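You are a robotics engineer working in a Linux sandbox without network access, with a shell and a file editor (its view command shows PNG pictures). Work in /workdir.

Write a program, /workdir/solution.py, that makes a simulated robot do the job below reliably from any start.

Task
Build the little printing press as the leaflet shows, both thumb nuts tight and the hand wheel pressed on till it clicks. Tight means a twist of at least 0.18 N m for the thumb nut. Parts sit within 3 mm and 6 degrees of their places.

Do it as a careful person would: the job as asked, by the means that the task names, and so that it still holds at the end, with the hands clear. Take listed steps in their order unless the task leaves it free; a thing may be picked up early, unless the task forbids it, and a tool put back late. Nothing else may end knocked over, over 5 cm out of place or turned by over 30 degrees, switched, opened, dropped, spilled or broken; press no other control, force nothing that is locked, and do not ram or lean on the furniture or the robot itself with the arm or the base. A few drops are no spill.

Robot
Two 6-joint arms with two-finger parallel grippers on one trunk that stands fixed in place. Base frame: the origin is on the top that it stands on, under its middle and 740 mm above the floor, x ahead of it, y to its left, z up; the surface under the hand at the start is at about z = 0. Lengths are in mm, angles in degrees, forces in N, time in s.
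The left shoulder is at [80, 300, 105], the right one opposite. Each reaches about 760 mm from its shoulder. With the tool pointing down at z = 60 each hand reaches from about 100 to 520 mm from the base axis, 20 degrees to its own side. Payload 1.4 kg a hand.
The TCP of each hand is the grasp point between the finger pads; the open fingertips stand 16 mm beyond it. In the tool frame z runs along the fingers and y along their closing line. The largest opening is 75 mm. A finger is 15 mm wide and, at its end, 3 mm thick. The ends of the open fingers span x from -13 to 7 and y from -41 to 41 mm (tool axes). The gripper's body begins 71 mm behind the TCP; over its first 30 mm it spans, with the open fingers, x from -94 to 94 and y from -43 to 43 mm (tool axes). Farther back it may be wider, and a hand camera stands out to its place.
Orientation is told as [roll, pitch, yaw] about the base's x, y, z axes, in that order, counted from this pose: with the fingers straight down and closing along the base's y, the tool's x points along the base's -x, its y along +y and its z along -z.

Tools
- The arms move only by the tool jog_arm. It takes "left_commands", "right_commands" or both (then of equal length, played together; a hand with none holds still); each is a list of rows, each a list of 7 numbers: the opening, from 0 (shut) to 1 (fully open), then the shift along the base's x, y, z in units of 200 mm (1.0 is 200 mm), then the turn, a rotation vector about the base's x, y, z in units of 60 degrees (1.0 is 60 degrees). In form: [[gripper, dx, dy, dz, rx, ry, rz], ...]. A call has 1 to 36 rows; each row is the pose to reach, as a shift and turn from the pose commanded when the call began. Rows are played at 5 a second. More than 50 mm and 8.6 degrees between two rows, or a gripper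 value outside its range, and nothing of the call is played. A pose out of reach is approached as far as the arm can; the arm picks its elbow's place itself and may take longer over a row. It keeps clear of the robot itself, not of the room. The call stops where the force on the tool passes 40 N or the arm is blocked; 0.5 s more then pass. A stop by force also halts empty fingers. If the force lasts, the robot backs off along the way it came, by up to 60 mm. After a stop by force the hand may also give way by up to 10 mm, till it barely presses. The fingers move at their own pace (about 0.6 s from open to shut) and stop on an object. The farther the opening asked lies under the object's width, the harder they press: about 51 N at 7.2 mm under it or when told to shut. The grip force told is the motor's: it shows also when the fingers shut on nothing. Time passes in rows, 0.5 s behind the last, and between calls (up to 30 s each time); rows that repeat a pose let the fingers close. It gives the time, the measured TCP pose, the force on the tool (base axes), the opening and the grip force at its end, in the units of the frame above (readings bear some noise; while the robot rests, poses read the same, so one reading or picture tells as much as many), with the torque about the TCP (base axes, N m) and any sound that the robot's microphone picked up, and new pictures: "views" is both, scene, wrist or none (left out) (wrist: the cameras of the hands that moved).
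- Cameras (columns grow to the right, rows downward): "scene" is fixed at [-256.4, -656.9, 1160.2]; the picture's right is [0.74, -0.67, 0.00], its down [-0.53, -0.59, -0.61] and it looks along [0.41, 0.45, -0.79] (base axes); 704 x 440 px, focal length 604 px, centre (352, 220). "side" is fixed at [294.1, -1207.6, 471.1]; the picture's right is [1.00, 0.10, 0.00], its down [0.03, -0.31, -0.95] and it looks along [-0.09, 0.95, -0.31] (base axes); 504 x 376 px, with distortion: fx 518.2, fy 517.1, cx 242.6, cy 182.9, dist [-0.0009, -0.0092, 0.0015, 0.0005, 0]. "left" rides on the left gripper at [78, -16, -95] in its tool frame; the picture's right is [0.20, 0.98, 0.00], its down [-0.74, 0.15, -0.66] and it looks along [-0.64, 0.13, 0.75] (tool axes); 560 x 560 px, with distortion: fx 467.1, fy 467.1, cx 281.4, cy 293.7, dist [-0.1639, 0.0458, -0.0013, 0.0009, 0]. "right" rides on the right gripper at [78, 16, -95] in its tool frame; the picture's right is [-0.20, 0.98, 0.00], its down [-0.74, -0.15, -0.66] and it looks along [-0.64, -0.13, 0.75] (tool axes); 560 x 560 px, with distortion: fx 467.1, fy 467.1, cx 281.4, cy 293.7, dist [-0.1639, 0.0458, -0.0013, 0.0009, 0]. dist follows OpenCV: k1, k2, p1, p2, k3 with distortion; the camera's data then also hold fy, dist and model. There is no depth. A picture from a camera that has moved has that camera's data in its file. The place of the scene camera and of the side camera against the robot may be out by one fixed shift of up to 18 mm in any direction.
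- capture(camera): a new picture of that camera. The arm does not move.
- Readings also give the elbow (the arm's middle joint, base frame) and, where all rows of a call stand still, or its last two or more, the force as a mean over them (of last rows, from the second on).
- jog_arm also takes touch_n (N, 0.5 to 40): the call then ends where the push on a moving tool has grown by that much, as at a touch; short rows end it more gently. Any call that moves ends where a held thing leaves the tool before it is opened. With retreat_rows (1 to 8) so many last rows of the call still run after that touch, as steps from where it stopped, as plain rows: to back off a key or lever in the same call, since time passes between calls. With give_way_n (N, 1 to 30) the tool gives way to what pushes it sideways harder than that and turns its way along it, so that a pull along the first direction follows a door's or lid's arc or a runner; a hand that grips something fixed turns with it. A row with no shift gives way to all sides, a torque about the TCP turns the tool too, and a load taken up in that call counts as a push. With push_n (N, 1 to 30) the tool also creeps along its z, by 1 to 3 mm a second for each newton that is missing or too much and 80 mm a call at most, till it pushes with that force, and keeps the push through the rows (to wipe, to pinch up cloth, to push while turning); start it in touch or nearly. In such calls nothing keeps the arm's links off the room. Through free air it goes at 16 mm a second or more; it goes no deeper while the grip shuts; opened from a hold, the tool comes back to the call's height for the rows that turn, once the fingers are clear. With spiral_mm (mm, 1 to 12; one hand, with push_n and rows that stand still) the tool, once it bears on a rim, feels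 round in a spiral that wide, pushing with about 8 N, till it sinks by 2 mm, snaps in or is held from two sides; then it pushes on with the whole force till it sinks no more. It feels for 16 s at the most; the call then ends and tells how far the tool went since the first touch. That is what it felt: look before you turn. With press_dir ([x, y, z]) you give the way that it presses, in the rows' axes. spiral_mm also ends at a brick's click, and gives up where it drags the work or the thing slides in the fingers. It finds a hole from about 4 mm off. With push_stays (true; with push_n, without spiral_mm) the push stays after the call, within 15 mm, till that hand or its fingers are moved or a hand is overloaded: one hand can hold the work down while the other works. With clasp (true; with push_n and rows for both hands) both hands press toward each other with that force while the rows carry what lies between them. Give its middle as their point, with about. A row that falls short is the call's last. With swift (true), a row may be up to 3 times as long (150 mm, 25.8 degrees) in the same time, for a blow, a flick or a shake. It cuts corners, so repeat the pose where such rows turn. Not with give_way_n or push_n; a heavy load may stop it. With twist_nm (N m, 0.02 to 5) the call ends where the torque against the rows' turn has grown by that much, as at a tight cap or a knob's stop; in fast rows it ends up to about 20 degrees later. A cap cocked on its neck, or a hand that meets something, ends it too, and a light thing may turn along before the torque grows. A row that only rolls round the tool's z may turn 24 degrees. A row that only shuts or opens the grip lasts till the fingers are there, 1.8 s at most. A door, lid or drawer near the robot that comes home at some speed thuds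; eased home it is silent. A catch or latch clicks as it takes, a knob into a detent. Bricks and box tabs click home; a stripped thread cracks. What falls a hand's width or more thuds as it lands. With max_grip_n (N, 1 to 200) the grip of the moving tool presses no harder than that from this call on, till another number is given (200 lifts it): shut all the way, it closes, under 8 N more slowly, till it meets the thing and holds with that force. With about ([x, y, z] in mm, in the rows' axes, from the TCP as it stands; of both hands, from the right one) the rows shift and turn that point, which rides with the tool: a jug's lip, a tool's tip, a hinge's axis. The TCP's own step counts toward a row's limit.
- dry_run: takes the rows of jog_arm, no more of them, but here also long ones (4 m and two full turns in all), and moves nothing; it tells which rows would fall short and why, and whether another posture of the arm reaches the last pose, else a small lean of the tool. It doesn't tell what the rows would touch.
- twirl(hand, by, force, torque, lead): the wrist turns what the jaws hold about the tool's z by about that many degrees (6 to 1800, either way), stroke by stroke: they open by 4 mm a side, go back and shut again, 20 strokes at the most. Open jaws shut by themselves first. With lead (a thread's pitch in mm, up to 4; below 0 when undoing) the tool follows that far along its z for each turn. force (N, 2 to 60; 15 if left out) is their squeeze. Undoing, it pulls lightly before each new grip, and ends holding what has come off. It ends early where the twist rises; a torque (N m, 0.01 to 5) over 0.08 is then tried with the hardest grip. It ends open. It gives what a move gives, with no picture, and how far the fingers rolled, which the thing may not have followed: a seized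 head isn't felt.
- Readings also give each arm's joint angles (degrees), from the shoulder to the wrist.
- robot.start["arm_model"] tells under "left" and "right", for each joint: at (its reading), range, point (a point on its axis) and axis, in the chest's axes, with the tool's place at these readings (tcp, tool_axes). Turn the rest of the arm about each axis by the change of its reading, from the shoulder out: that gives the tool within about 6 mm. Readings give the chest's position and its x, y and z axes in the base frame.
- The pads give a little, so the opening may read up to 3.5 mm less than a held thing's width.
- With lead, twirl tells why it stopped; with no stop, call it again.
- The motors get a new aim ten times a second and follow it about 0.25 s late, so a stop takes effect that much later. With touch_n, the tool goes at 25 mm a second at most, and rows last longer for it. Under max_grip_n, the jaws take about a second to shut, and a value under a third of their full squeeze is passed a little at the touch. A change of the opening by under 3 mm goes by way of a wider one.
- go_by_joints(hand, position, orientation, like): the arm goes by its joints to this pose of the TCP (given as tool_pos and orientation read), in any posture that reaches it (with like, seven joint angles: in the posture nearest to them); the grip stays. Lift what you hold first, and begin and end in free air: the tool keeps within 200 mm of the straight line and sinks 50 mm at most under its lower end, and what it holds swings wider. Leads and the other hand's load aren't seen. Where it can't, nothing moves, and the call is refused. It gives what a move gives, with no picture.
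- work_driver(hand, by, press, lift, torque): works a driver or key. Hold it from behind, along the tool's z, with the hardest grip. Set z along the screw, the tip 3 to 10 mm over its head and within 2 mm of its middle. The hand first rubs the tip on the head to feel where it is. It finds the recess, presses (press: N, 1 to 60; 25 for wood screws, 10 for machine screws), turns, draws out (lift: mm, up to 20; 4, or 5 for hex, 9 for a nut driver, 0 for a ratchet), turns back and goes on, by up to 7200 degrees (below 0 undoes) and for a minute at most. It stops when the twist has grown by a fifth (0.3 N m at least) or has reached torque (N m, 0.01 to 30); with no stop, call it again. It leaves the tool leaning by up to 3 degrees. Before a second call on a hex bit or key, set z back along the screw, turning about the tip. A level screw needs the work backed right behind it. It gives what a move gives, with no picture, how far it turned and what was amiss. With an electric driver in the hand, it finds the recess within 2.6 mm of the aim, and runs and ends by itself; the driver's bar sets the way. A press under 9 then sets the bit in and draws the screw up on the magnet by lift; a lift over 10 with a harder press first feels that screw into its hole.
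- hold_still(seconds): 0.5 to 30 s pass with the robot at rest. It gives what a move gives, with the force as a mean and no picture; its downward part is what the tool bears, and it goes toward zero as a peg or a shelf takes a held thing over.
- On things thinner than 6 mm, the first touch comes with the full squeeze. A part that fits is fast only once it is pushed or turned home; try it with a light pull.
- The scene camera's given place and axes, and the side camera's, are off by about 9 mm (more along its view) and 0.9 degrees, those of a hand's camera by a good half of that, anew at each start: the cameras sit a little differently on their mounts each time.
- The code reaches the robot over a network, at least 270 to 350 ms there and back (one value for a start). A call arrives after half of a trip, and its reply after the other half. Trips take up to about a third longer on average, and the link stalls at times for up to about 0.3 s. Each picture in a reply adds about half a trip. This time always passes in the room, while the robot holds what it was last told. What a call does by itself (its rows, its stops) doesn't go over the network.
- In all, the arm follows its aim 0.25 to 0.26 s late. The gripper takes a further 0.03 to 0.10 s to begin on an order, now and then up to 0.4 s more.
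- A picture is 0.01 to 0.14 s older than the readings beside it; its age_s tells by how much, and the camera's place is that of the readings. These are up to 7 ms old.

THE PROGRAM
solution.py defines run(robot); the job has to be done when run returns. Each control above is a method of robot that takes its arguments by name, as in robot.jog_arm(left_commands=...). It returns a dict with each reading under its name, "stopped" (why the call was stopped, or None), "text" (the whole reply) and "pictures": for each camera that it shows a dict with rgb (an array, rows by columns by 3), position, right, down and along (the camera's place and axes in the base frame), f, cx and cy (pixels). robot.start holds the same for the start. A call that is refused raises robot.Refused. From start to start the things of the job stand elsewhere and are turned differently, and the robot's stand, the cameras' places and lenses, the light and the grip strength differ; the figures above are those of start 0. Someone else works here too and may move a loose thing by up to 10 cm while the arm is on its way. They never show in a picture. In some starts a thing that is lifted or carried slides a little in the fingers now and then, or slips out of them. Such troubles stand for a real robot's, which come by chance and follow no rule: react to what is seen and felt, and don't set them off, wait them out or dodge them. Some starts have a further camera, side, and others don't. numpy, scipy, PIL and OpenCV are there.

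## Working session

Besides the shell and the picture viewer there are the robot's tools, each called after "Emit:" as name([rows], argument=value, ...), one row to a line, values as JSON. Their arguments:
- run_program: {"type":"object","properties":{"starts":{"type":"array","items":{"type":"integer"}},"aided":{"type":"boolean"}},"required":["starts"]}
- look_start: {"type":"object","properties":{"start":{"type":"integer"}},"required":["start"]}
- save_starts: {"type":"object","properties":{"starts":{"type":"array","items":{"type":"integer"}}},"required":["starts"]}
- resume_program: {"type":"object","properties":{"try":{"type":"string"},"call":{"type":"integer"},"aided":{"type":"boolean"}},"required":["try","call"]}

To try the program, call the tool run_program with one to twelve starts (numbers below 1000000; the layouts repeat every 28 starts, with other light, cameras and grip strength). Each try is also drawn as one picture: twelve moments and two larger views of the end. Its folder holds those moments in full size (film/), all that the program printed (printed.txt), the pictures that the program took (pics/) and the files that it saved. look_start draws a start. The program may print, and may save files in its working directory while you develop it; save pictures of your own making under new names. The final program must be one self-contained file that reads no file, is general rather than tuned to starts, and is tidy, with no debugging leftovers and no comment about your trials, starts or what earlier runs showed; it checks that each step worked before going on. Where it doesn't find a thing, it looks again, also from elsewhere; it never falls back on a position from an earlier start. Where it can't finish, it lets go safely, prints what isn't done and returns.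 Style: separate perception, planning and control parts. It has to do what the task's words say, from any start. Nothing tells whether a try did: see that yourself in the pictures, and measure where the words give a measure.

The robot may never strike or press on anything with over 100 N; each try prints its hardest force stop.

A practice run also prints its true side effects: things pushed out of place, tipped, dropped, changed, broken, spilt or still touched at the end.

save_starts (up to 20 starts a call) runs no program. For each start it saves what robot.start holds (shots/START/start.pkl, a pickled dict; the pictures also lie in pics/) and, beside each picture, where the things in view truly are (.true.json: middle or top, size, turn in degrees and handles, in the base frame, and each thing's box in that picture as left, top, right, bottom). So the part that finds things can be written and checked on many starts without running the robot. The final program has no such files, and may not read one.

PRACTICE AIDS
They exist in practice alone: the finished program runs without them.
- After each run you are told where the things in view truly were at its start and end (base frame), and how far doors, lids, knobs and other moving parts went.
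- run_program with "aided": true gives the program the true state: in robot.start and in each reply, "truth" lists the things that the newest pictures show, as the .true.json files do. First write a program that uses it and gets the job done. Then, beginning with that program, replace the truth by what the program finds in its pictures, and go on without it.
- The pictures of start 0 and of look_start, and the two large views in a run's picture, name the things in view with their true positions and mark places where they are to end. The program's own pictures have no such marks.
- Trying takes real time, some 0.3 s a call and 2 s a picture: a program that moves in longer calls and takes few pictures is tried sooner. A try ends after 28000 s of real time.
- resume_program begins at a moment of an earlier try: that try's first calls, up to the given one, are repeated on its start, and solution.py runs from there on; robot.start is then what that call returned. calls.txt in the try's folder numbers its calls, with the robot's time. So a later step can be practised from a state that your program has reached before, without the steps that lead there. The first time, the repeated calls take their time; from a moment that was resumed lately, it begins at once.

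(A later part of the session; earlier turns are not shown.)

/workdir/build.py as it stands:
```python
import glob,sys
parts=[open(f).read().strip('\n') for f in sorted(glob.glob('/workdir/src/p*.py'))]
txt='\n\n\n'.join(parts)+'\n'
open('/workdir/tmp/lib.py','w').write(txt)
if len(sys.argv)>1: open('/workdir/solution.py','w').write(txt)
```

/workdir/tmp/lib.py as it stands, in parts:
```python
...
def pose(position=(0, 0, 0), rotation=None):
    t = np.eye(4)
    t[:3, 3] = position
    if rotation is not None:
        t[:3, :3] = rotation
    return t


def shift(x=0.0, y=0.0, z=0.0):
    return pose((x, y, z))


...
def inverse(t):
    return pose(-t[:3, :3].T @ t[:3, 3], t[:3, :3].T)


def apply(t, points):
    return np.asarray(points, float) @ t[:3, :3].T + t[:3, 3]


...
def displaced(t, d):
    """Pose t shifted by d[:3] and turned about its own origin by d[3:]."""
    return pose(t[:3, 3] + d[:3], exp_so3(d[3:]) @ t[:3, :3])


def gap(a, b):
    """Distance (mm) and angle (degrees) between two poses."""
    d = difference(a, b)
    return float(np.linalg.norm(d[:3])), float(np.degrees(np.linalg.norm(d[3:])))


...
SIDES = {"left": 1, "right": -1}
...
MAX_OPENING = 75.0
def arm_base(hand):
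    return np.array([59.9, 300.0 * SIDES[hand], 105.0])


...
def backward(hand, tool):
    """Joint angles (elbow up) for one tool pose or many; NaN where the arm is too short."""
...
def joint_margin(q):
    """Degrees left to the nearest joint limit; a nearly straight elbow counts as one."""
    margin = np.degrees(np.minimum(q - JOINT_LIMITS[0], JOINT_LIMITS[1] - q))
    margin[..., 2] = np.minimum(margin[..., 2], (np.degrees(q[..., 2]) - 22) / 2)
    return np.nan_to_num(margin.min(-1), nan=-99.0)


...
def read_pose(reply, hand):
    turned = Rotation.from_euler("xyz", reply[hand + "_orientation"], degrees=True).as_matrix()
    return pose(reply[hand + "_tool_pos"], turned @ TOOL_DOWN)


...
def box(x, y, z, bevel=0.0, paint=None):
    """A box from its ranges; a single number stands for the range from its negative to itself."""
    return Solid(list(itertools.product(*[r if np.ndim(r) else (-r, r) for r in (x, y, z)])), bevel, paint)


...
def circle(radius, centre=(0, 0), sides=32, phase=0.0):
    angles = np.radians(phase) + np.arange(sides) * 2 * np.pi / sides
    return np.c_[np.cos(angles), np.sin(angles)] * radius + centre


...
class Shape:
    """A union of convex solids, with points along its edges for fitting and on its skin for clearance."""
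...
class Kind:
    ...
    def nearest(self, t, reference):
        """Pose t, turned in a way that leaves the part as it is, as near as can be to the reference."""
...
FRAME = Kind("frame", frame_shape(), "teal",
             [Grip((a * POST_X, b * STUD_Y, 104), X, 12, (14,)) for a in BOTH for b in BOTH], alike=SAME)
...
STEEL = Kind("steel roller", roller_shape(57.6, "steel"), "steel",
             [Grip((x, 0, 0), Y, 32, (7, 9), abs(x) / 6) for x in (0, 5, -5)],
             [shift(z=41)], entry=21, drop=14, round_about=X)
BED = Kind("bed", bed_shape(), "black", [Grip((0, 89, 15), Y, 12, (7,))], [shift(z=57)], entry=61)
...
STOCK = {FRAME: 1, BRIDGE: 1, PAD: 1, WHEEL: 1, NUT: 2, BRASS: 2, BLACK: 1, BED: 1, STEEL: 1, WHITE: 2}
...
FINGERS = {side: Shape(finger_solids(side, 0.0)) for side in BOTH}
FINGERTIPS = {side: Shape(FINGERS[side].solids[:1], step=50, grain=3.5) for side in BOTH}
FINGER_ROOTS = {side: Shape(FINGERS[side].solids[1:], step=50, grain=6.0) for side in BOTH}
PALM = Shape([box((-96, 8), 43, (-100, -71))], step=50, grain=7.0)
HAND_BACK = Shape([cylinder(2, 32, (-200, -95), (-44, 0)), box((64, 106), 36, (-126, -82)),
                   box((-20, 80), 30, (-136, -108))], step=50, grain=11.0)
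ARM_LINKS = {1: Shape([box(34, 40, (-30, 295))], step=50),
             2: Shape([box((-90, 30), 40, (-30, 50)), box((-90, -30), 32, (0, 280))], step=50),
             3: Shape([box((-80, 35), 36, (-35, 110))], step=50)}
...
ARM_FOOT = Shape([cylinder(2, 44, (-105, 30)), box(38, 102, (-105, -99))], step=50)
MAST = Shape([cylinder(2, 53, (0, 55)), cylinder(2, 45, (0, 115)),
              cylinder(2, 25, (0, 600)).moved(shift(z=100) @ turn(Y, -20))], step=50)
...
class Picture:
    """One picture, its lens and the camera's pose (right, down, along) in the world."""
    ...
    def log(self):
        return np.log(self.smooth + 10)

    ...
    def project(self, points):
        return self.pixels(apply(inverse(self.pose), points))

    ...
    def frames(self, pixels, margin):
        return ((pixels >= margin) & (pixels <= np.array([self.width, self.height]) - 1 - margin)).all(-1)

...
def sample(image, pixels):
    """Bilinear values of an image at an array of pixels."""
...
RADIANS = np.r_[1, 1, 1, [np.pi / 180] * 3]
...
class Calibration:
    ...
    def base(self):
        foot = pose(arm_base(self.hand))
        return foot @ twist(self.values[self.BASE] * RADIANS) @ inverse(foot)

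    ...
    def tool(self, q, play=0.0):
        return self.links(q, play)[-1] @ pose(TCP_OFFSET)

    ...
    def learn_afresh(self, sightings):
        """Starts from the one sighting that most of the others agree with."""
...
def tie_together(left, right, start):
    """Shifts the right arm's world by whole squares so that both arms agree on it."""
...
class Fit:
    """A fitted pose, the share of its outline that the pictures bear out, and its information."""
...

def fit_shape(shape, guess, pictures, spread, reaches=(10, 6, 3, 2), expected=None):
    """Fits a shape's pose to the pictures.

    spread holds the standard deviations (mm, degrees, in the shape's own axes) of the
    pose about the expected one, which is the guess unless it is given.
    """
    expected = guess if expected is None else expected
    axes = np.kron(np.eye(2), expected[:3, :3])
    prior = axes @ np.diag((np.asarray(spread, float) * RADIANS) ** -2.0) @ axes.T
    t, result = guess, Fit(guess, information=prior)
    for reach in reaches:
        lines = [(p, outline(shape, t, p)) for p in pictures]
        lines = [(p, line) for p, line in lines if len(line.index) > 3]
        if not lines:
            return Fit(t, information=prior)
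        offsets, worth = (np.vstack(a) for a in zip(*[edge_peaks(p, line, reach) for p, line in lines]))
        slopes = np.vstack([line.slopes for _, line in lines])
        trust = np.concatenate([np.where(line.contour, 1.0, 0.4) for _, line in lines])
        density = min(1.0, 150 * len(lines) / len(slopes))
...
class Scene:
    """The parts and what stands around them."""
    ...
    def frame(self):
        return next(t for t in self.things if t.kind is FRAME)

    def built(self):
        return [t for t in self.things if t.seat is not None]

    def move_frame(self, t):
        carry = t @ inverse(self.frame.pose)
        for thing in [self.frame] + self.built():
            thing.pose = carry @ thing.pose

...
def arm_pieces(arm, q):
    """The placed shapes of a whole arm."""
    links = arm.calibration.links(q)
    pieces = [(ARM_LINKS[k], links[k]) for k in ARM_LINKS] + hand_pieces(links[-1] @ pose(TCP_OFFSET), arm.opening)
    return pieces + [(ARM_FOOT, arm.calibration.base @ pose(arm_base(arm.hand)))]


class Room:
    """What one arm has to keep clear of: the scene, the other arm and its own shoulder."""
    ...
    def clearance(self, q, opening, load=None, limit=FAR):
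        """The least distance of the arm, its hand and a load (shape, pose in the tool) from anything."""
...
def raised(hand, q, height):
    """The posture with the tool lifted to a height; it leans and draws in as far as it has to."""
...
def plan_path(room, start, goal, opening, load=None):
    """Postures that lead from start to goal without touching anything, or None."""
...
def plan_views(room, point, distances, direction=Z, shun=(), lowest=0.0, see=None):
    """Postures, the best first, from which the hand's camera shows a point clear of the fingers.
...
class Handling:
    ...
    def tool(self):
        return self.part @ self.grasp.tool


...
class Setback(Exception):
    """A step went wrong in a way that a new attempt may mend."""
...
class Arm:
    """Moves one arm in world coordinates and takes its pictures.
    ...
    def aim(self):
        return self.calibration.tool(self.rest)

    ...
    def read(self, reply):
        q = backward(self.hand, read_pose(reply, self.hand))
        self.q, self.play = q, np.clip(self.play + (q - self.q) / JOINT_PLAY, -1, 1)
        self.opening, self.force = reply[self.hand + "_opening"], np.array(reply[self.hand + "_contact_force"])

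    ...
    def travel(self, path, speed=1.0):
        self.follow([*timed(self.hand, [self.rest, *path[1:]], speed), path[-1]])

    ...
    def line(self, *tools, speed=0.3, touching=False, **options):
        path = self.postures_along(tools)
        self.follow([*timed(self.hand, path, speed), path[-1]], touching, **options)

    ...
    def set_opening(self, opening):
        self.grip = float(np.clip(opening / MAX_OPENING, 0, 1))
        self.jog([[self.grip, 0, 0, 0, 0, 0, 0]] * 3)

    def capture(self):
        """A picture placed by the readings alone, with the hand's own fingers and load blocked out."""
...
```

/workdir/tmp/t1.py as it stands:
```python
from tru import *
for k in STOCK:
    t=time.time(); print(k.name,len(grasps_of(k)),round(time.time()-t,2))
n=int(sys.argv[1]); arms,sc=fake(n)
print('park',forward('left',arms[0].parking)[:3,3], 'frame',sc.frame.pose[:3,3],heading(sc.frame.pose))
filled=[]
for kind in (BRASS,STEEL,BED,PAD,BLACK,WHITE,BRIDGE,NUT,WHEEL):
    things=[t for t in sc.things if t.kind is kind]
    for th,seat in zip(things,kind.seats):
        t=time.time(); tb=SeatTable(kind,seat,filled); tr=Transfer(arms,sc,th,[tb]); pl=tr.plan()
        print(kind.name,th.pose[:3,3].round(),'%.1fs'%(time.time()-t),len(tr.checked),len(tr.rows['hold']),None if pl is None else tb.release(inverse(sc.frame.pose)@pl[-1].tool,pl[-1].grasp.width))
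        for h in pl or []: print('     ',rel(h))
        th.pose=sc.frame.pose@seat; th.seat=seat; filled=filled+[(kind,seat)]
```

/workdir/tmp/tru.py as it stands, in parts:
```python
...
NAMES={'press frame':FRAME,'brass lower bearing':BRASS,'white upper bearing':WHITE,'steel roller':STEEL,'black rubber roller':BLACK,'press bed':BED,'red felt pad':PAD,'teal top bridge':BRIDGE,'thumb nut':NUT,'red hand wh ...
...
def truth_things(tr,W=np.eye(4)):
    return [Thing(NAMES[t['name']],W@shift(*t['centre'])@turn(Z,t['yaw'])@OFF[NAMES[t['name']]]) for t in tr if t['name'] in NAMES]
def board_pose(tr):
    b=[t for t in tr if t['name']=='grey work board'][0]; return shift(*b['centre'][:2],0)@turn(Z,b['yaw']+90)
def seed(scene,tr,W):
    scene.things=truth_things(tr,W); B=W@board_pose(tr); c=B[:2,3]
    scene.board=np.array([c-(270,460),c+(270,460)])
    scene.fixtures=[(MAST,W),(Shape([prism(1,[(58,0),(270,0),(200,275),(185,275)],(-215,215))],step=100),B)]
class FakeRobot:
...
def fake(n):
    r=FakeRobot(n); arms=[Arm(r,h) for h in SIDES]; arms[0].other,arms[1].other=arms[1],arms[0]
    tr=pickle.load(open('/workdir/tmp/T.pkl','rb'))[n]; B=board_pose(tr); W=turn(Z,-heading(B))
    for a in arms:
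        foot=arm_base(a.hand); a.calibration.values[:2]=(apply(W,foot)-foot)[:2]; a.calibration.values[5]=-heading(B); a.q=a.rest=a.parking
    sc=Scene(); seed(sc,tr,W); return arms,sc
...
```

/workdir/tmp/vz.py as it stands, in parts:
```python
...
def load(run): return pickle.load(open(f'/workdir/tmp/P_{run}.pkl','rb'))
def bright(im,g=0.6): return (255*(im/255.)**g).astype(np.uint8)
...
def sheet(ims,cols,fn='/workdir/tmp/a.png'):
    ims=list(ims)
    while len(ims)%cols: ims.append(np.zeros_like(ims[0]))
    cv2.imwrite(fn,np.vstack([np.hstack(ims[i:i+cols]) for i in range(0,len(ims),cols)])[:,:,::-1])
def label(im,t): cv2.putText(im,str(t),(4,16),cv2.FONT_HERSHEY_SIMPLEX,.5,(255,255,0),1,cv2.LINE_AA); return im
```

```bash
cd /workdir
python3 - <<'EOF'
p='/workdir/src/p40_fitting.py'; s=open(p).read()
s=s.replace('''def fit_shape(shape, guess, pictures, spread, reaches=(10, 6, 3, 2), expected=None):
    """Fits a shape's pose to the pictures.

    spread holds the standard deviations (mm, degrees, in the shape's own axes) of the
    pose about the expected one, which is the guess unless it is given.
    """
    expected = guess if expected is None else expected
    axes = np.kron(np.eye(2), expected[:3, :3])
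    prior = axes @ np.diag((np.asarray(spread, float) * RADIANS) ** -2.0) @ axes.T
    t, result = guess, Fit(guess, information=prior)
''','''def belief(spread, frame=np.eye(4)):
    """The information of standard deviations (mm, degrees) along and about the axes of a frame."""
    axes = np.kron(np.eye(2), frame[:3, :3])
    return axes @ np.diag((np.asarray(spread, float) * RADIANS) ** -2.0) @ axes.T


def fit_shape(shape, guess, pictures, prior, reaches=(10, 6, 3, 2), expected=None):
    """Fits a shape's pose to the pictures; the prior is about the expected pose, else about the guess."""
    expected = guess if expected is None else expected
    t, result = guess, Fit(guess, information=prior)
''')
s+='''

def fit_around(shape, expected, pictures, prior, enough=0.62):
    """Fits from the expected pose and, unless that is borne out well, from starts spread around it."""
    best = fit_shape(shape, expected, pictures, prior)
    if best.score < enough:
        values, axes = np.linalg.eigh(np.linalg.inv(prior) / np.outer(RADIANS, RADIANS) * np.outer(*[[1] * 3 + [0.4] * 3] * 2))
        for value, axis, sign in [(values[k], axes[:, k], s) for k in (-1, -2, -3) for s in (1.3, -1.3)]:
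            step = sign * np.sqrt(value) * axis * RADIANS / np.repeat([1, 0.4], 3)
            fit = fit_shape(shape, displaced(expected, step), pictures, prior, (14, 8, 4, 2), expected)
            best = fit if fit.score > best.score + 0.02 else best
    return best
'''
open(p,'w').write(s)
EOF
cat > src/p80_eyes.py <<'EOF'
# =============================================================================
# CONTROL: going about and looking
# =============================================================================

TALLEST_PART = 150.0
SURVEY_SPAN = 480.0
WELL_SEEN = 0.42
LYING = belief((6, 6, 2.5, 5, 5, 10))


class Station:
    """The two arms in their scene: planned moves, pictures, and what these tell of the parts."""

    def __init__(self, robot):
        self.robot, self.scene = robot, Scene()
        self.arms = left, right = [Arm(robot, hand) for hand in SIDES]
        left.other, right.other = right, left

    def room(self, arm, without=()):
        held = [a.load.thing for a in self.arms if a.load]
        if self.scene.things and self.scene.frame in held:
            held += self.scene.built()
        return Room(arm, self.scene, [*held, *without])

    def go(self, arm, goal, alone=True):
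        """Moves an arm to a posture along a clear path, once the other arm is out of the way."""
        if alone:
            self.park(arm.other)
        path = plan_path(self.room(arm), arm.rest, goal, arm.opening, arm.carried)
        if path is None:
            raise Setback(f"the {arm.hand} arm has no clear way")
        arm.travel(path, 0.6 if arm.load else 1.0)

    def park(self, arm):
        if np.abs(arm.q - arm.parking).max() > 0.1:
            self.go(arm, arm.parking, alone=False)

    def look(self, arm):
        picture = arm.look()
        picture.occluders += [(shape, t, 0.0) for shape, t in self.room_in_view(arm, picture)]
        return picture

    def room_in_view(self, arm, picture):
        things = [t for t in self.scene.things if not (arm.load and arm.load.thing is t)]
        pieces = [(t.kind.shape, t.pose) for t in things] + arm_pieces(arm.other, arm.other.q)
        return [(shape, t) for shape, t in pieces if picture.frames(picture.project(apply(t, shape.corners)), 0).any()]

    def survey(self):
        """Calibrates both arms and returns pictures of all that they reach, taken from above any part."""
        unknown = Shape([box((-200, 900), 1200, (0, TALLEST_PART)), box((SURVEY_SPAN + 20, 900), 1200, (0, 300))], step=1000)
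        self.scene.fixtures = [(MAST, np.eye(4)), (unknown, np.eye(4))]
        for arm in self.arms:
            arm.line(shift(z=TALLEST_PART - 8 - arm.aim[2, 3]) @ arm.aim, speed=0.5)
            arm.travel([arm.rest, raised(arm.hand, arm.rest, TALLEST_PART + 55), arm.parking])
        pictures = {}
        for arm, rows in zip(self.arms, ((130, 300, 470, 640), (100, -70, -240, -400))):
            taken = pictures[arm] = []
            for k, y in enumerate(rows):
                for x in (110, 290, 470)[::(-1) ** k]:
                    for q, _ in itertools.islice(plan_views(self.room(arm), np.array([x, y, 0.0]), (300, 340, 380)), 1):
                        self.go(arm, q)
                        taken.append(arm.capture())
            arm.calibration.learn_afresh([p.sighting for p in taken if p.sighting is not None])
        tie_together(*[arm.calibration for arm in self.arms], self.robot.start)
        for arm in self.arms:
            for picture in pictures[arm]:
                arm.place(picture)
        self.scene.fixtures = [(MAST, self.arms[0].calibration.base)]
        return [p for taken in pictures.values() for p in taken]

    def nearest_arm(self, point):
        busy = [arm for arm in self.arms if np.abs(arm.q - arm.parking).max() > 0.1]
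        return min(self.arms, key=lambda a: np.linalg.norm(point - arm_base(a.hand)) - 130 * (a in busy))

    def view(self, arm, point, distance, earlier=(), direction=Z, see=None):
        """A picture of a point, from another side than the earlier pictures."""
        shun = [p.pose[:3, 3] - point for p in earlier]
        self.park(arm.other)
        for q, _ in itertools.islice(plan_views(self.room(arm), point, distance * np.array([1, 1.25, 1.55, 1.9]),
                                                direction, shun, see=see), 4):
            if plan_path(self.room(arm), arm.rest, q, arm.opening, arm.carried) is not None:
                self.go(arm, q)
                return self.look(arm)
        raise Setback(f"the {arm.hand} arm finds no place to look from")

    def locate(self, thing, arm=None, views=2):
        """Looks at a thing from close by and brings its pose up to date; False if it is not there."""
        arm, kind, pictures = arm or self.nearest_arm(thing.middle), thing.kind, []
        self.open_hand(arm)
        for _ in range(views):
            pictures.append(self.view(arm, thing.middle, 115 + 1.5 * kind.radius, pictures))
        fit = fit_around(kind.shape, thing.pose, pictures, LYING)
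        if fit.score > WELL_SEEN:
            self.update(thing, fit.pose)
        return fit.score > WELL_SEEN

    def update(self, thing, t):
        if thing.kind is FRAME:
            self.scene.move_frame(t)
        else:
            thing.pose = thing.kind.nearest(t, thing.pose)

    def open_hand(self, arm):
        if arm.grip < 1 and not arm.load and self.room(arm).clearance(arm.q, MAX_OPENING) > 5:
            arm.set_opening(MAX_OPENING)
EOF
sed -i 's/class Station:/class Workplace:/' src/p80_eyes.py
cat > tmp/dev.py <<'EOF'
"""Development harness: recording proxy, checkpoints, truth seeding."""
import sys,pickle,time,copyreg,os,traceback; sys.path.insert(0,'/workdir/tmp')
import lib
from tru import *
KINDS={k.name:k for k in STOCK}
def get_kind(n): return KINDS[n]
copyreg.pickle(Kind,lambda k:(get_kind,(k.name,)))
SHAPES={k.name:k.shape for k in STOCK}; SHAPES.update(mast=MAST,palm=PALM,back=HAND_BACK,foot=ARM_FOOT)
for d,n in ((FINGERS,'f'),(FINGERTIPS,'t'),(FINGER_ROOTS,'r'),(ARM_LINKS,'l')):
    for k,v in d.items(): SHAPES[n+str(k)]=v
SID={id(v):k for k,v in SHAPES.items()}
class Pk(pickle.Pickler):
    def persistent_id(s,o):
        if isinstance(o,Rec): return 'robot'
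        if isinstance(o,Shape): return SID.get(id(o))
class Un(pickle.Unpickler):
    robot=None
    def persistent_load(s,k): return s.robot if k=='robot' else SHAPES[k]
def dump(o,fn):
    with open(fn,'wb') as f: Pk(f).dump(o)
def undump(fn,robot=None):
    with open(fn,'rb') as f: u=Un(f); u.robot=robot; return u.load()
class Rec:
    def __init__(s,r): s.r=r; s.start=r.start; s.Refused=r.Refused; s.n=0; s.log=[]; s.truth=r.start.get('truth'); s.last=None
    def __getattr__(s,name):
        f=getattr(s.r,name)
        def call(**k):
            s.n+=1
            rep=f(**k); s.last=rep
            if 'truth' in rep: s.truth=rep['truth']
            s.log.append((s.n,name,k,{a:b for a,b in rep.items() if a!='pictures'}))
            return rep
        return call
T0=time.time()
def say(*a):
    with open('dev.txt','a') as f: print('[%d %.0f/%.0fs]'%(R.n if R else 0,time.process_time(),time.time()-T0),*a,file=f)
R=None; PICS=[]
def hook_pictures():
    place=Arm.place
    def place2(s,p):
        place(s,p)
        if not hasattr(p,'num'): p.num=len(PICS); p.hand=s.hand; p.call=R.n; p.truth=R.truth; PICS.append(None); keep.append(p)
    Arm.place=place2
keep=[]
def flush():
    os.makedirs('P',exist_ok=True)
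    while keep:
        p=keep.pop(0); d=dict(p.__dict__); d['rgb']=cv2.imencode('.png',p.rgb)[1]; d['blocked']=cv2.imencode('.png',p.blocked.astype(np.uint8))[1]
        dump(d,'P/%03d.pkl'%p.num)
def getpic(run,n):
    import glob
    d=undump(glob.glob('/workdir/runs/%03d_*'%run)[0]+'/P/%03d.pkl'%n); p=Picture.__new__(Picture); p.__dict__.update(d)
    p.rgb=cv2.imdecode(d['rgb'],1); p.blocked=cv2.imdecode(d['blocked'],0)>0; return p
def begin(robot):
    global R
    R=Rec(robot); hook_pictures(); return R
def finish():
    flush(); pickle.dump(R.log,open('log.pkl','wb'))
def checkpoint(b,name):
    flush(); dump((b,R.n,len(PICS)),'ck_%s.pkl'%name); say('CK',name,'call',R.n)
def restore(run,name):
    import glob
    b,R.n,n=undump(glob.glob('/workdir/runs/%03d_*'%run)[0]+'/ck_%s.pkl'%name,R); PICS.extend([None]*n); return b
def truth_to_world(cal,st):
    B=board_pose(st['truth'])@shift(15.3,0,0)
    t=read_pose(st,cal.hand); d=cal.tool(backward(cal.hand,t))[:3,3]-apply(inverse(B),t[:3,3])
    return shift(*np.round(d[:2]/50)*50)@inverse(B)
def err(b,thing,tr=None):
    """error of a thing against the newest truth (in the thing's true axes)"""
    ts=[t for t in truth_things(tr or R.truth,b.W) if t.kind is thing.kind]
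    if not ts: return None
    t=min(ts,key=lambda t:np.linalg.norm(t.middle-thing.middle))
    return np.r_[thing.middle-t.middle,gap(thing.kind.nearest(thing.pose,t.pose),t.pose)[1]].round(1)
def seeded(b):
    b.W=truth_to_world(b.arms[0].calibration,R.start); n=int(os.getcwd().split('start')[-1])%28
    tr=pickle.load(open('/workdir/tmp/T.pkl','rb'))[n]; seed(b.scene,tr,b.W)
EOF
python3 build.py
cat > solution.py <<'EOF'
import sys; sys.path.insert(0,'/workdir/tmp')
from dev import *
def run(robot):
    R=begin(robot)
    try:
        b=Workplace(R); pics=b.survey(); say('survey',len(pics),[len(a.calibration.sightings) for a in b.arms]); seeded(b)
        checkpoint(b,'survey')
        for th in b.scene.things:
            if th.kind in (FRAME,BED,STEEL):
                ok=b.locate(th,views=3 if th.kind is FRAME else 2); say(th.kind.name,ok,err(b,th))
        checkpoint(b,'located')
    except Exception: say(traceback.format_exc())
    finish()
EOF
cat > tmp/t2.py <<'EOF'
from tru import *
r=FakeRobot(1); b=Workplace(r)
unknown = Shape([box((-200, 900), 1200, (0, TALLEST_PART)), box((SURVEY_SPAN + 20, 900), 1200, (0, 300))], step=1000)
b.scene.fixtures = [(MAST, np.eye(4)), (unknown, np.eye(4))]
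for a in b.arms: a.q=a.rest=a.parking
for arm, rows in zip(b.arms, ((130, 300, 470, 640), (100, -70, -240, -400))):
    for k, y in enumerate(rows):
        for x in (110, 290, 470)[::(-1) ** k]:
            t=time.time()
            for q,c in itertools.islice(plan_views(b.room(arm), np.array([x, y, 0.0]), (300, 340, 380)), 1):
                cam=arm.calibration.tool(q)@arm.calibration.mount
                p=plan_path(b.room(arm),arm.q,q,75); arm.q=arm.rest=q
                print(x,y,cam[:3,3].round(),np.degrees(q).round(),round(c,1),p and len(p),round(time.time()-t,2))
    arm.q=arm.parking
EOF
cd tmp && python3 t2.py
```

```text
290 130 [213. 164. 328.] [  1. -37. 125.  72.  33. -95.] 1.9 2 0.32
470 130 [394. 164. 327.] [  1.   3.  99.  59.  32. -96.] 1.2 2 0.09
470 300 [420. 229. 326.] [ 10.   2.  90.  69.  16. -98.] 1.1 2 0.11
290 300 [298. 285. 338.] [  28.  -29.  113.   83.   21. -109.] 1.9 2 0.15
290 470 [305. 461. 337.] [  58.  -16.  105.   78.   20. -109.] 1.2 2 0.12
470 470 [412. 494. 331.] [ 49.  19.  78.  75.  37. -89.] 1.4 2 0.13
470 640 [403. 591. 326.] [ 58.  22.  74.  61.  31. -98.] 1.0 2 0.09
290 640 [326. 561. 326.] [  64.    0.   92.   67.   13. -103.] 1.3 2 0.11
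110 640 [181. 590. 326.] [  90.  -15.  105.   68.   11. -107.] 1.3 2 0.19
110 100 [102.  17. 327.] [ 56.  -5. 106.  61. -34.  92.] 1.9 2 0.22
290 100 [204.  18. 316.] [ 42.  -2. 104.  51. -28.  94.] 1.2 4 0.15
470 100 [299.  66. 334.] [ 40.  10.  85.  49. -13. 104.] 2.1 4 0.21
470 -70 [355. -98. 316.] [ 11.   0. 102.  51. -28.  93.] 1.3 4 0.18
290 -70 [ 322. -134.  330.] [  6.  -6. 106.  76. -38.  98.] 1.2 4 0.16
110 -70 [  -7. -103.  316.] [ 71. -41. 118.  79.  -8. 103.] 2.0 2 0.23
290 -240 [ 239. -170.  327.] [  3. -37. 117.  79. -11. 110.] 1.6 2 0.16
470 -240 [ 383. -155.  315.] [  2.  -1.  94.  65. -11.  95.] 1.4 2 0.13
470 -400 [ 412. -423.  331.] [-41.   6.  94.  66. -35.  99.] 1.1 2 0.14
290 -400 [ 281. -314.  327.] [-40. -32. 115.  79. -15.  98.] 1.5 2 0.14
```

Emit:
run_program(starts=[1,0], aided=true)

```text
start 1: the program ran to its end; ended at 91 s after 44 calls; force stops 0; side effects: none; picture: runs/013_start1/film.png
truly, at the start (base frame, mm): press frame middle [211.0, 137.0, 73.0], turned 179.0 degrees; brass lower bearing middle [334.0, 54.0, 18.0], turned 138.0 degrees; white upper bearing middle [224.0, -132.0, 26.0], turned -158.0 degrees; brass lower bearing middle [483.0, 34.0, 18.0], turned -68.0 degrees; white upper bearing middle [550.0, -228.0, 26.0], turned 146.0 degrees; steel roller middle [266.0, 316.0, 22.0], turned -179.0 degrees; black rubber roller middle [277.0, -94.0, 22.0], turned -179.0 degrees; press bed middle [355.0, 529.0, 23.0], turned -143.0 degrees; red felt pad middle [413.0, 374.0, 16.0], turned -89.0 degrees; teal top bridge middle [458.0, -215.0, 18.0], turned -89.0 degrees; thumb nut middle [401.0, 157.0, 14.0], turned -176.0 degrees; thumb nut middle [500.0, -13.0, 14.0], turned 94.0 degrees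; red hand wheel middle [335.0, -264.0, 33.0], turned 1.0 degrees; grey work board middle [459.0, 121.0, 7.0], turned -89.0 degrees; yellow t-shirt middle [351.0, -539.0, 33.0]; leaflet middle [618.0, 125.0, 139.0], turned -89.0 degrees
truly, at the end (base frame, mm): press frame middle [211.0, 137.0, 73.0], turned 179.0 degrees; brass lower bearing middle [334.0, 54.0, 18.0], turned 138.0 degrees; white upper bearing middle [224.0, -132.0, 26.0], turned -158.0 degrees; brass lower bearing middle [483.0, 34.0, 18.0], turned -68.0 degrees; white upper bearing middle [550.0, -228.0, 26.0], turned 146.0 degrees; steel roller middle [266.0, 316.0, 22.0], turned -179.0 degrees; black rubber roller middle [277.0, -94.0, 22.0], turned -179.0 degrees; press bed middle [355.0, 529.0, 23.0], turned -143.0 degrees; red felt pad middle [413.0, 374.0, 16.0], turned -89.0 degrees; teal top bridge middle [458.0, -215.0, 18.0], turned -89.0 degrees; thumb nut middle [401.0, 157.0, 14.0], turned -176.0 degrees; thumb nut middle [500.0, -13.0, 14.0], turned 94.0 degrees; red hand wheel middle [335.0, -264.0, 33.0], turned 1.0 degrees; yellow t-shirt middle [351.0, -539.0, 33.0]

start 0: the program ran to its end; ended at 33 s after 15 calls; force stops 0; side effects: none; picture: runs/013_start0/film.png
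truly, at the start (base frame, mm): press frame middle [300.0, 75.0, 73.0], turned -180.0 degrees; brass lower bearing middle [114.0, -2.0, 15.0], turned -21.0 degrees; white upper bearing middle [359.0, -168.0, 26.0], turned 154.0 degrees; brass lower bearing middle [302.0, 461.0, 18.0], turned 3.0 degrees; white upper bearing middle [234.0, -293.0, 26.0], turned -142.0 degrees; steel roller middle [210.0, 219.0, 22.0], turned 179.0 degrees; black rubber roller middle [205.0, -191.0, 22.0], turned 179.0 degrees; press bed middle [346.0, 365.0, 25.0], turned 92.0 degrees; red felt pad middle [359.0, 272.0, 16.0], turned -91.0 degrees; teal top bridge middle [381.0, -318.0, 18.0], turned -91.0 degrees; thumb nut middle [115.0, -92.0, 10.0], turned 51.0 degrees; thumb nut middle [322.0, -405.0, 14.0], turned 103.0 degrees; red hand wheel middle [256.0, -363.0, 33.0], turned -1.0 degrees; grey work board middle [396.0, 17.0, 7.0], turned -91.0 degrees; leaflet middle [554.0, 14.0, 139.0], turned -91.0 degrees; yellow t-shirt middle [351.0, -689.0, 33.0]
truly, at the end (base frame, mm): press frame middle [300.0, 75.0, 73.0], turned -180.0 degrees; brass lower bearing middle [114.0, -2.0, 15.0], turned -21.0 degrees; white upper bearing middle [359.0, -168.0, 26.0], turned 154.0 degrees; brass lower bearing middle [302.0, 461.0, 18.0], turned 3.0 degrees; white upper bearing middle [234.0, -293.0, 26.0], turned -142.0 degrees; steel roller middle [210.0, 219.0, 22.0], turned 179.0 degrees; black rubber roller middle [205.0, -191.0, 22.0], turned 179.0 degrees; press bed middle [346.0, 365.0, 25.0], turned 92.0 degrees; red felt pad middle [359.0, 272.0, 16.0], turned -91.0 degrees; teal top bridge middle [381.0, -318.0, 18.0], turned -91.0 degrees; thumb nut middle [115.0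, -92.0, 10.0], turned 51.0 degrees; thumb nut middle [322.0, -405.0, 14.0], turned 103.0 degrees; red hand wheel middle [256.0, -363.0, 33.0], turned -1.0 degrees; yellow t-shirt middle [351.0, -689.0, 33.0]
```

```bash
cd /workdir && cat runs/013_start1/dev.txt runs/013_start0/dev.txt; tail -5 runs/013_start1/calls.txt | cut -c1-200; tail -3 runs/013_start0/calls.txt | cut -c1-300; python3 - <<'EOF'
import pickle
L=pickle.load(open('runs/013_start0/log.pkl','rb'))
print(L[-1][3]['text'][:900])
EOF
```

```text
[43 9/64s] survey 19 [7, 8]
[43 9/65s] CK survey call 43
[44 9/67s] Traceback (most recent call last):
  File "solution.py", line 10, in run
    ok=b.locate(th,views=3 if th.kind is FRAME else 2); say(th.kind.name,ok,err(b,th))
  File "/workdir/tmp/lib.py", line 1692, in locate
    pictures.append(self.view(arm, thing.middle, 115 + 1.5 * kind.radius, pictures))
                    ~~~~~~~~~^^^^^^^^^^^^^^^^^^^^^^^^^^^^^^^^^^^^^^^^^^^^^^^^^^^^^^
  File "/workdir/tmp/lib.py", line 1685, in view
    raise Setback(f"the {arm.hand} arm finds no place to look from")
lib.Setback: the left arm finds no place to look from

[15 3/21s] Traceback (most recent call last):
  File "solution.py", line 6, in run
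    b=Workplace(R); pics=b.survey(); say('survey',len(pics),[len(a.calibration.sightings) for a in b.arms]); seeded(b)
                         ~~~~~~~~^^
  File "/workdir/tmp/lib.py", line 1662, in survey
    self.go(arm, q)
    ~~~~~~~^^^^^^^^
  File "/workdir/tmp/lib.py", line 1633, in go
    arm.travel(path, 0.6 if arm.load else 1.0)
    ~~~~~~~~~~^^^^^^^^^^^^^^^^^^^^^^^^^^^^^^^^
  File "/workdir/tmp/lib.py", line 1543, in travel
    self.follow([*timed(self.hand, [self.rest, *path[1:]], speed), path[-1]])
    ~~~~~~~~~~~^^^^^^^^^^^^^^^^^^^^^^^^^^^^^^^^^^^^^^^^^^^^^^^^^^^^^^^^^^^^^^
  File "/workdir/tmp/lib.py", line 1538, in follow
    raise Setback(f"the {self.hand} arm stopped: {trouble}")
lib.Setback: the left arm stopped: stopped in row 8 (left hand): the arm was blocked; the commanded pose is now the measured one

40 81.5 s jog_arm
41 81.8 s capture
42 84.8 s jog_arm
43 85.1 s capture
44 90.8 s jog_arm
13 29.3 s jog_arm
14 29.7 s capture
15 32.4 s jog_arm
t: 32.4
left_tool_pos: [388.9, 488.2, 219.1]
left_orientation: [-8.9, 33.9, 136.5]
left_contact_force: [-0.3, 0.1, 0.0]
left_moment: [-0.04, 0.01, -0.06]
left_opening: 75.0
left_grasp_force: 0.0
left_joint angles: [-49.8, 12.7, 0.0, 81.7, 77.1, 56.0, 92.1]
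left_elbow: [110.8, 357.5, 362.6]
right_tool_pos: [244.5, -490.4, 264.9]
right_orientation: [-0.8, -43.3, -44.0]
right_contact_force: [-0.1, 0.0, 0.0]
right_moment: [-0.03, -0.04, 0.0]
right_opening: 74.9
right_grasp_force: 0.1
right_joint angles: [-46.0, -24.0, 0.0, 98.4, 62.3, 89.5, -1.4]
right_elbow: [0.6, -235.0, 345.3]
left joints allow a turn about the tool's z of: [220.0, -20.0]
the left forearm leant on something, up to 24 N
chest position: [-0.1, -0.0, 105.0]
chest axes: [[1.0, 0.0, 0.0], [0.0, 1.0, 0.0], [0.0, 0.0, 1.0]]
stops so far: 1
stopped in row 8 (left hand): the arm was blocked; the commanded pose is now the measured 
```

```bash
cd /workdir && ls runs/013_start0/film runs/013_start0/pics | head -40; cat > tmp/t3.py <<'EOF'
from dev import *
import dev
b,n,_=undump('/workdir/runs/013_start1/ck_survey.pkl')
a=b.arms[0]; a.other.q=a.other.parking
th=b.scene.frame; print(th.middle, a.calibration.base[:3,3], b.scene.fixtures[0][1][:3,3], b.W[:3,3])
room=b.room(a); print('clear now',room.clearance(a.rest,75))
for q,c in itertools.islice(plan_views(room,th.middle,290*np.array([1,1.25,1.55,1.9])),4): print(np.degrees(q),c,plan_path(room,a.rest,q,75) is not None)
L=pickle.load(open('/workdir/runs/013_start0/log.pkl','rb'))
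print(L[-3][3]['left_tool_pos'],L[-3][3]['left_joint angles'],np.array(L[-1][2]['left_commands'])[:,1:]*[200,200,200,60,60,60])
EOF
cd tmp; python3 t3.py
```

```text
runs/013_start0/film:
00_0s.png
01_6s.png
02_6s.png
03_11s.png
04_11s.png
05_20s.png
06_20s.png
07_26s.png
08_26s.png
09_33s.png
10_33s.png
11_33s.png

runs/013_start0/pics:
000_left.json
000_left.png
000_right.json
000_right.png
000_scene.json
000_scene.png
000_side.json
000_side.png
008_left.json
008_left.png
011_left.json
011_left.png
013_left.json
013_left.png
016_left.json
016_left.png
018_left.json
018_left.png
[237.03 120.58  72.85] [15.35 -9.73  0.04] [ 23.66 -12.97   0.  ] [ 23.66 -12.97   0.  ]
clear now 30.0
[276.6, 465.2, 218.9] [-58.4, -16.2, 0.0, 104.9, 77.7, 69.2, 109.0] [[  9.39   1.86   1.68  -0.28  -0.65  -2.34]
 [ 26.77   7.66   3.99  -0.82  -2.02  -6.39]
 [ 53.6   15.67   4.72  -1.6   -4.23 -12.43]
 [ 81.13  22.49   2.    -2.36  -6.62 -18.39]
 [109.06  27.75  -4.33  -3.07  -9.22 -24.27]
 [127.73  30.19 -10.61  -3.53 -11.06 -28.14]
 [137.03  31.05 -14.37  -3.76 -12.02 -30.06]
 [137.03  31.05 -14.37  -3.76 -12.02 -30.06]]
```

View /workdir/runs/013_start0/film.png

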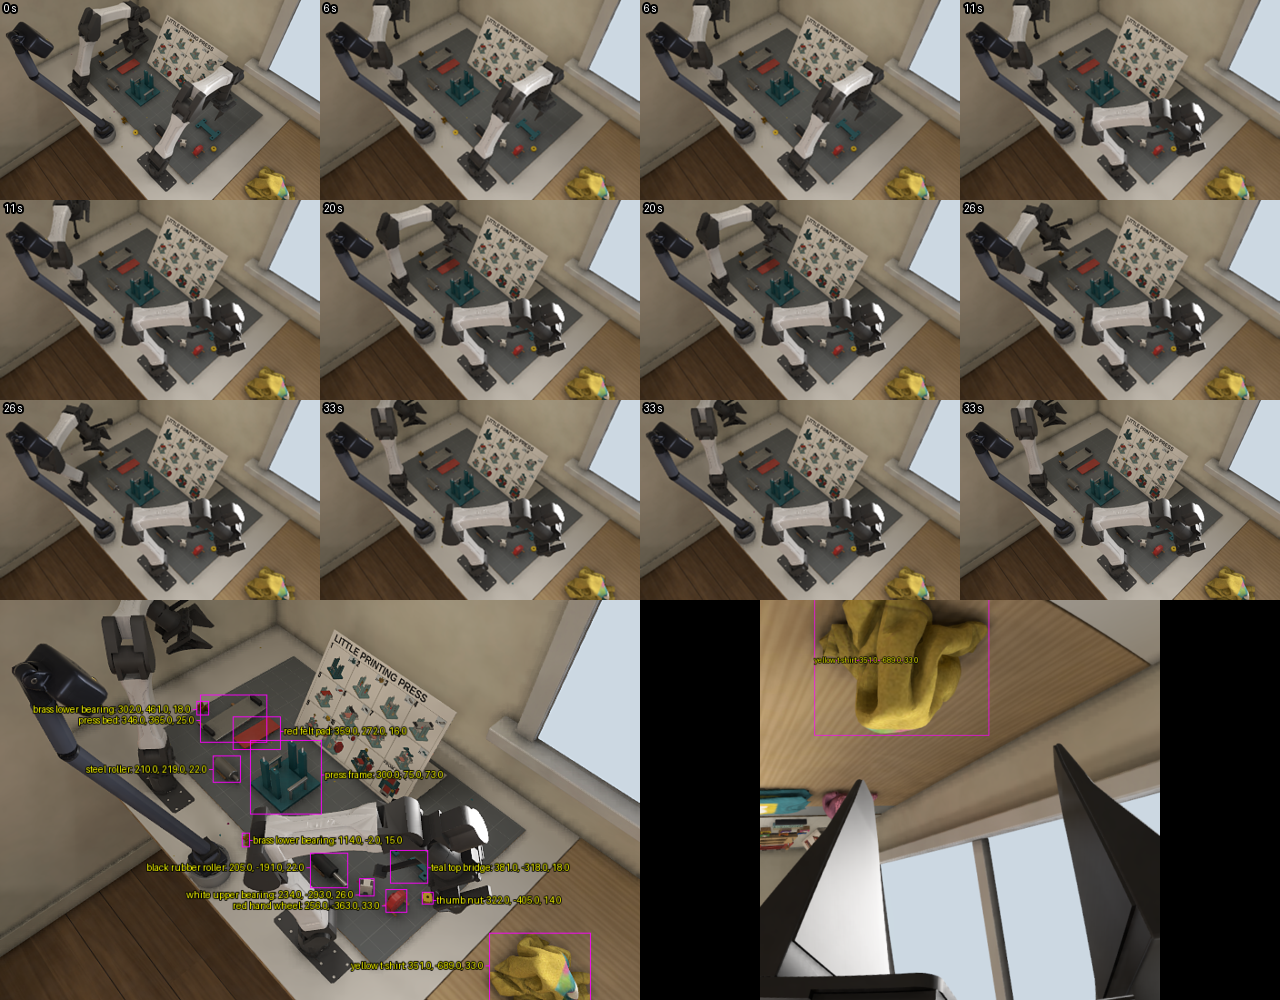

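```bash
cd /workdir/tmp && cat > v7.py <<'EOF'
from tru import *
from vz import sheet,label,bright
T=pickle.load(open('T.pkl','rb')); ims=[]
for n in (0,9,11,15,18,23):
    st=pickle.load(open(f'../shots/{n}/start.pkl','rb')); p=Picture(st['pictures']['scene']); B=board_pose(T[n])
    xs,ys=np.arange(560,-560,-3.),np.arange(800,-800,-3.)
    P=np.stack(np.broadcast_arrays(xs[:,None],ys[None],0),-1).astype(float)
    im=bright(sample(p.rgb,p.project(apply(B,P))),.7)
    for x in range(-500,501,100):
        for y in range(-700,701,100): cv2.circle(im,(int((800-y)/3),int((560-x)/3)),1,(255,0,0) if x and y else (0,255,0),-1)
    ims.append(label(im,n))
sheet(ims,3)
EOF
python3 v7.py
```

```text
(no output)
```

View /workdir/tmp/a.png

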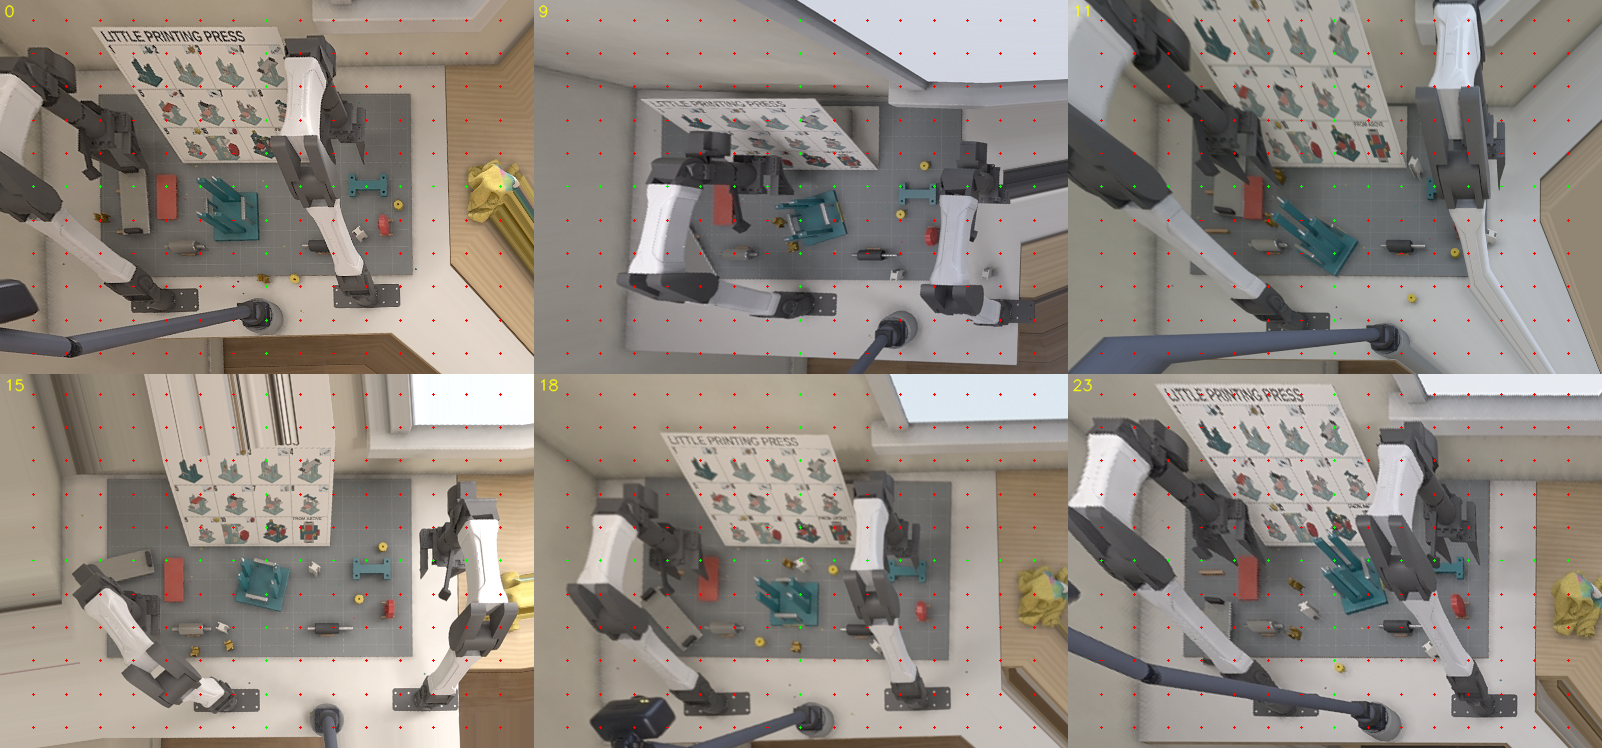

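```bash
cd /workdir/tmp && cat > v7.py <<'EOF'
from tru import *
from vz import sheet,label,bright
T=pickle.load(open('T.pkl','rb')); ims=[]
for n in range(28):
    st=pickle.load(open(f'../shots/{n}/start.pkl','rb')); p=Picture(st['pictures']['scene']); B=board_pose(T[n])
    xs,ys=np.arange(420,-560,-3.),np.arange(800,320,-3.)
    P=np.stack(np.broadcast_arrays(xs[:,None],ys[None],0),-1).astype(float)
    im=bright(sample(p.rgb,p.project(apply(B,P))),.8)
    for x in range(-500,401,100):
        for y in (460,560,660): cv2.circle(im,(int((800-y)/3),int((420-x)/3)),1,(255,0,0),-1)
    ims.append(label(im,'%d y%d'%(n,B[1,3])))
    print(n,[ (t['name'][:7],round(apply(inverse(B),t['centre'])[1])) for t in T[n] if t['name'] in NAMES and apply(inverse(B),t['centre'])[1]>380],end='; ')
sheet(ims,10)
EOF
python3 v7.py
```

```text
0 [('brass l', 442)]; 1 [('press b', 410)]; 2 []; 3 [('press b', 394)]; 4 [('press b', 388)]; 5 [('press b', 384)]; 6 [('press b', 432)]; 7 [('press b', 421)]; 8 [('press b', 393)]; 9 []; 10 [('press b', 433)]; 11 []; 12 []; 13 [('press b', 392)]; 14 [('brass l', 443)]; 15 [('press b', 412)]; 16 [('press b', 429)]; 17 [('press b', 442)]; 18 []; 19 [('press b', 413)]; 20 [('press b', 408)]; 21 [('press b', 404)]; 22 [('press b', 458)]; 23 []; 24 [('press b', 443)]; 25 [('press b', 430)]; 26 [('press b', 408)]; 27 [('press b', 441)]; 
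```

View /workdir/tmp/a.png

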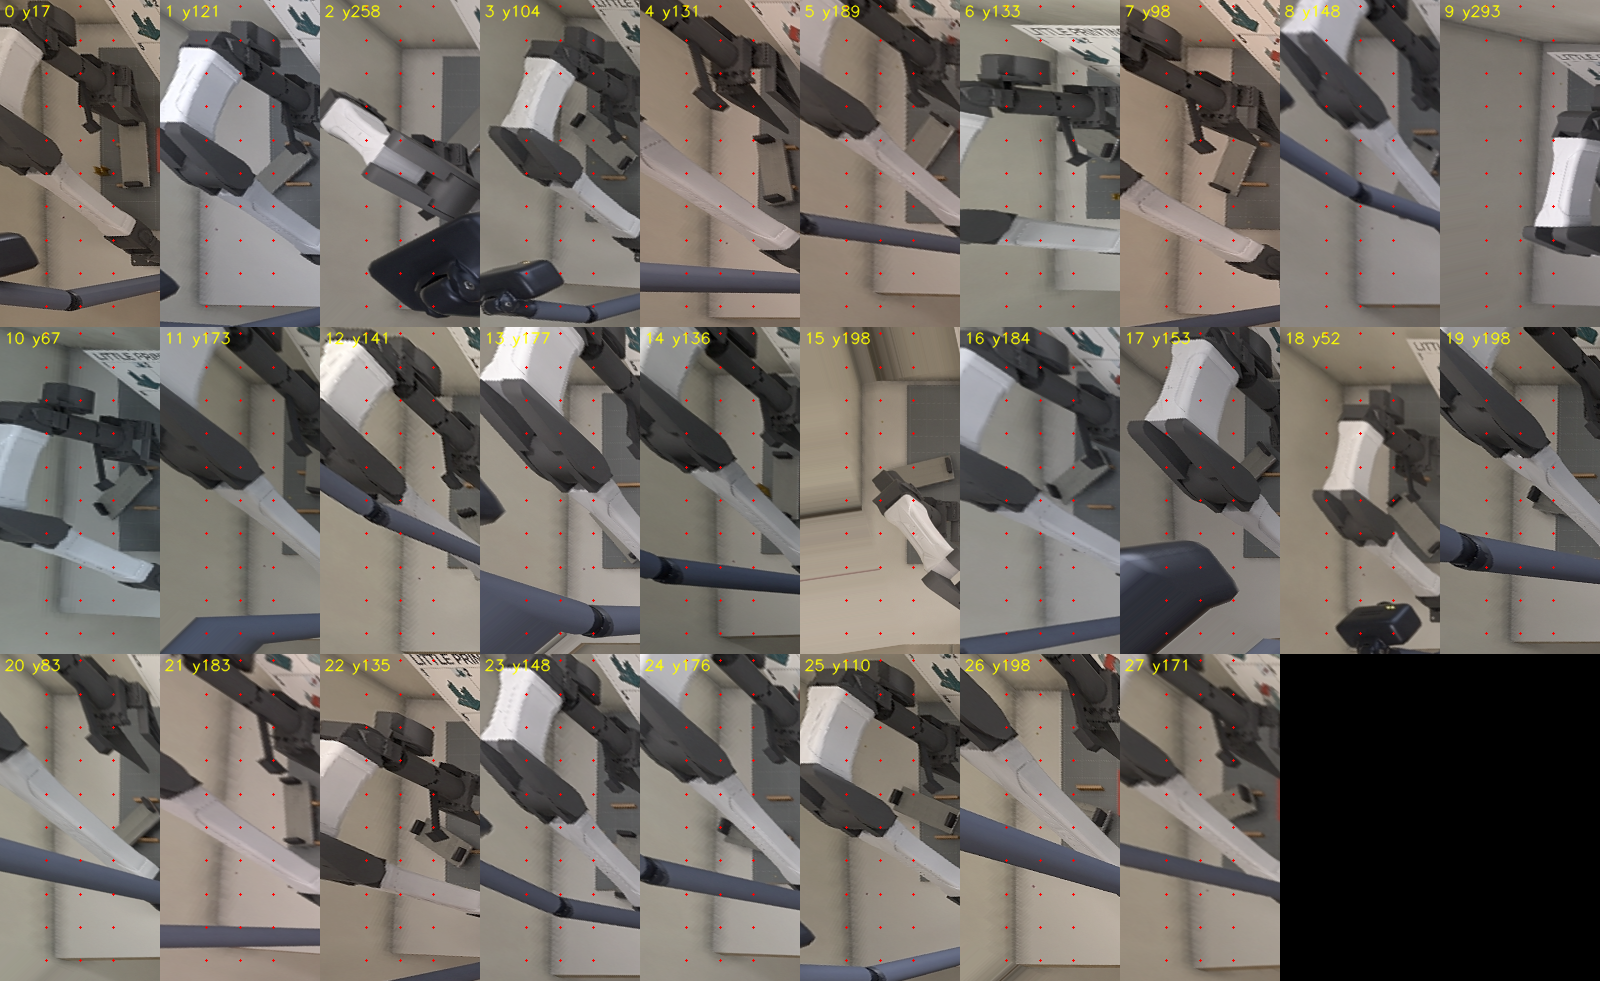

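```bash
cd /workdir
cd tmp; cat > t3.py <<'EOF'
from dev import *
b,n,_=undump('/workdir/runs/013_start1/ck_survey.pkl')
a=b.arms[0]; a.other.q=a.other.parking
th=b.scene.frame; room=b.room(a)
oc=room.clearance; res=[]
def cl(q,*x,**k): r=oc(q,*x,**k); res.append((r,q)); return r
room.clearance=cl
print(list(itertools.islice(plan_views(room,th.middle,290*np.array([1,1.25,1.55,1.9])),4)),len(res))
for r,q in res[:5]: print(r,np.degrees(q),joint_margin(q))
print(b.scene.frame.middle, a.calibration.values)
EOF
python3 t3.py
```

```text
[] 0
[237.03 120.58  72.85] [ 21.73 -11.24   0.49  -0.16  -1.17  -1.63  -0.     0.42   0.01  -2.2   -0.79   1.6    0.     0.04   0.04   0.2    0.31   0.    -0.1   -0.03  -0.03  -0.03  -0.03  -0.01   2.59   2.13   1.64   0.
  -0.01  -0.07]
```

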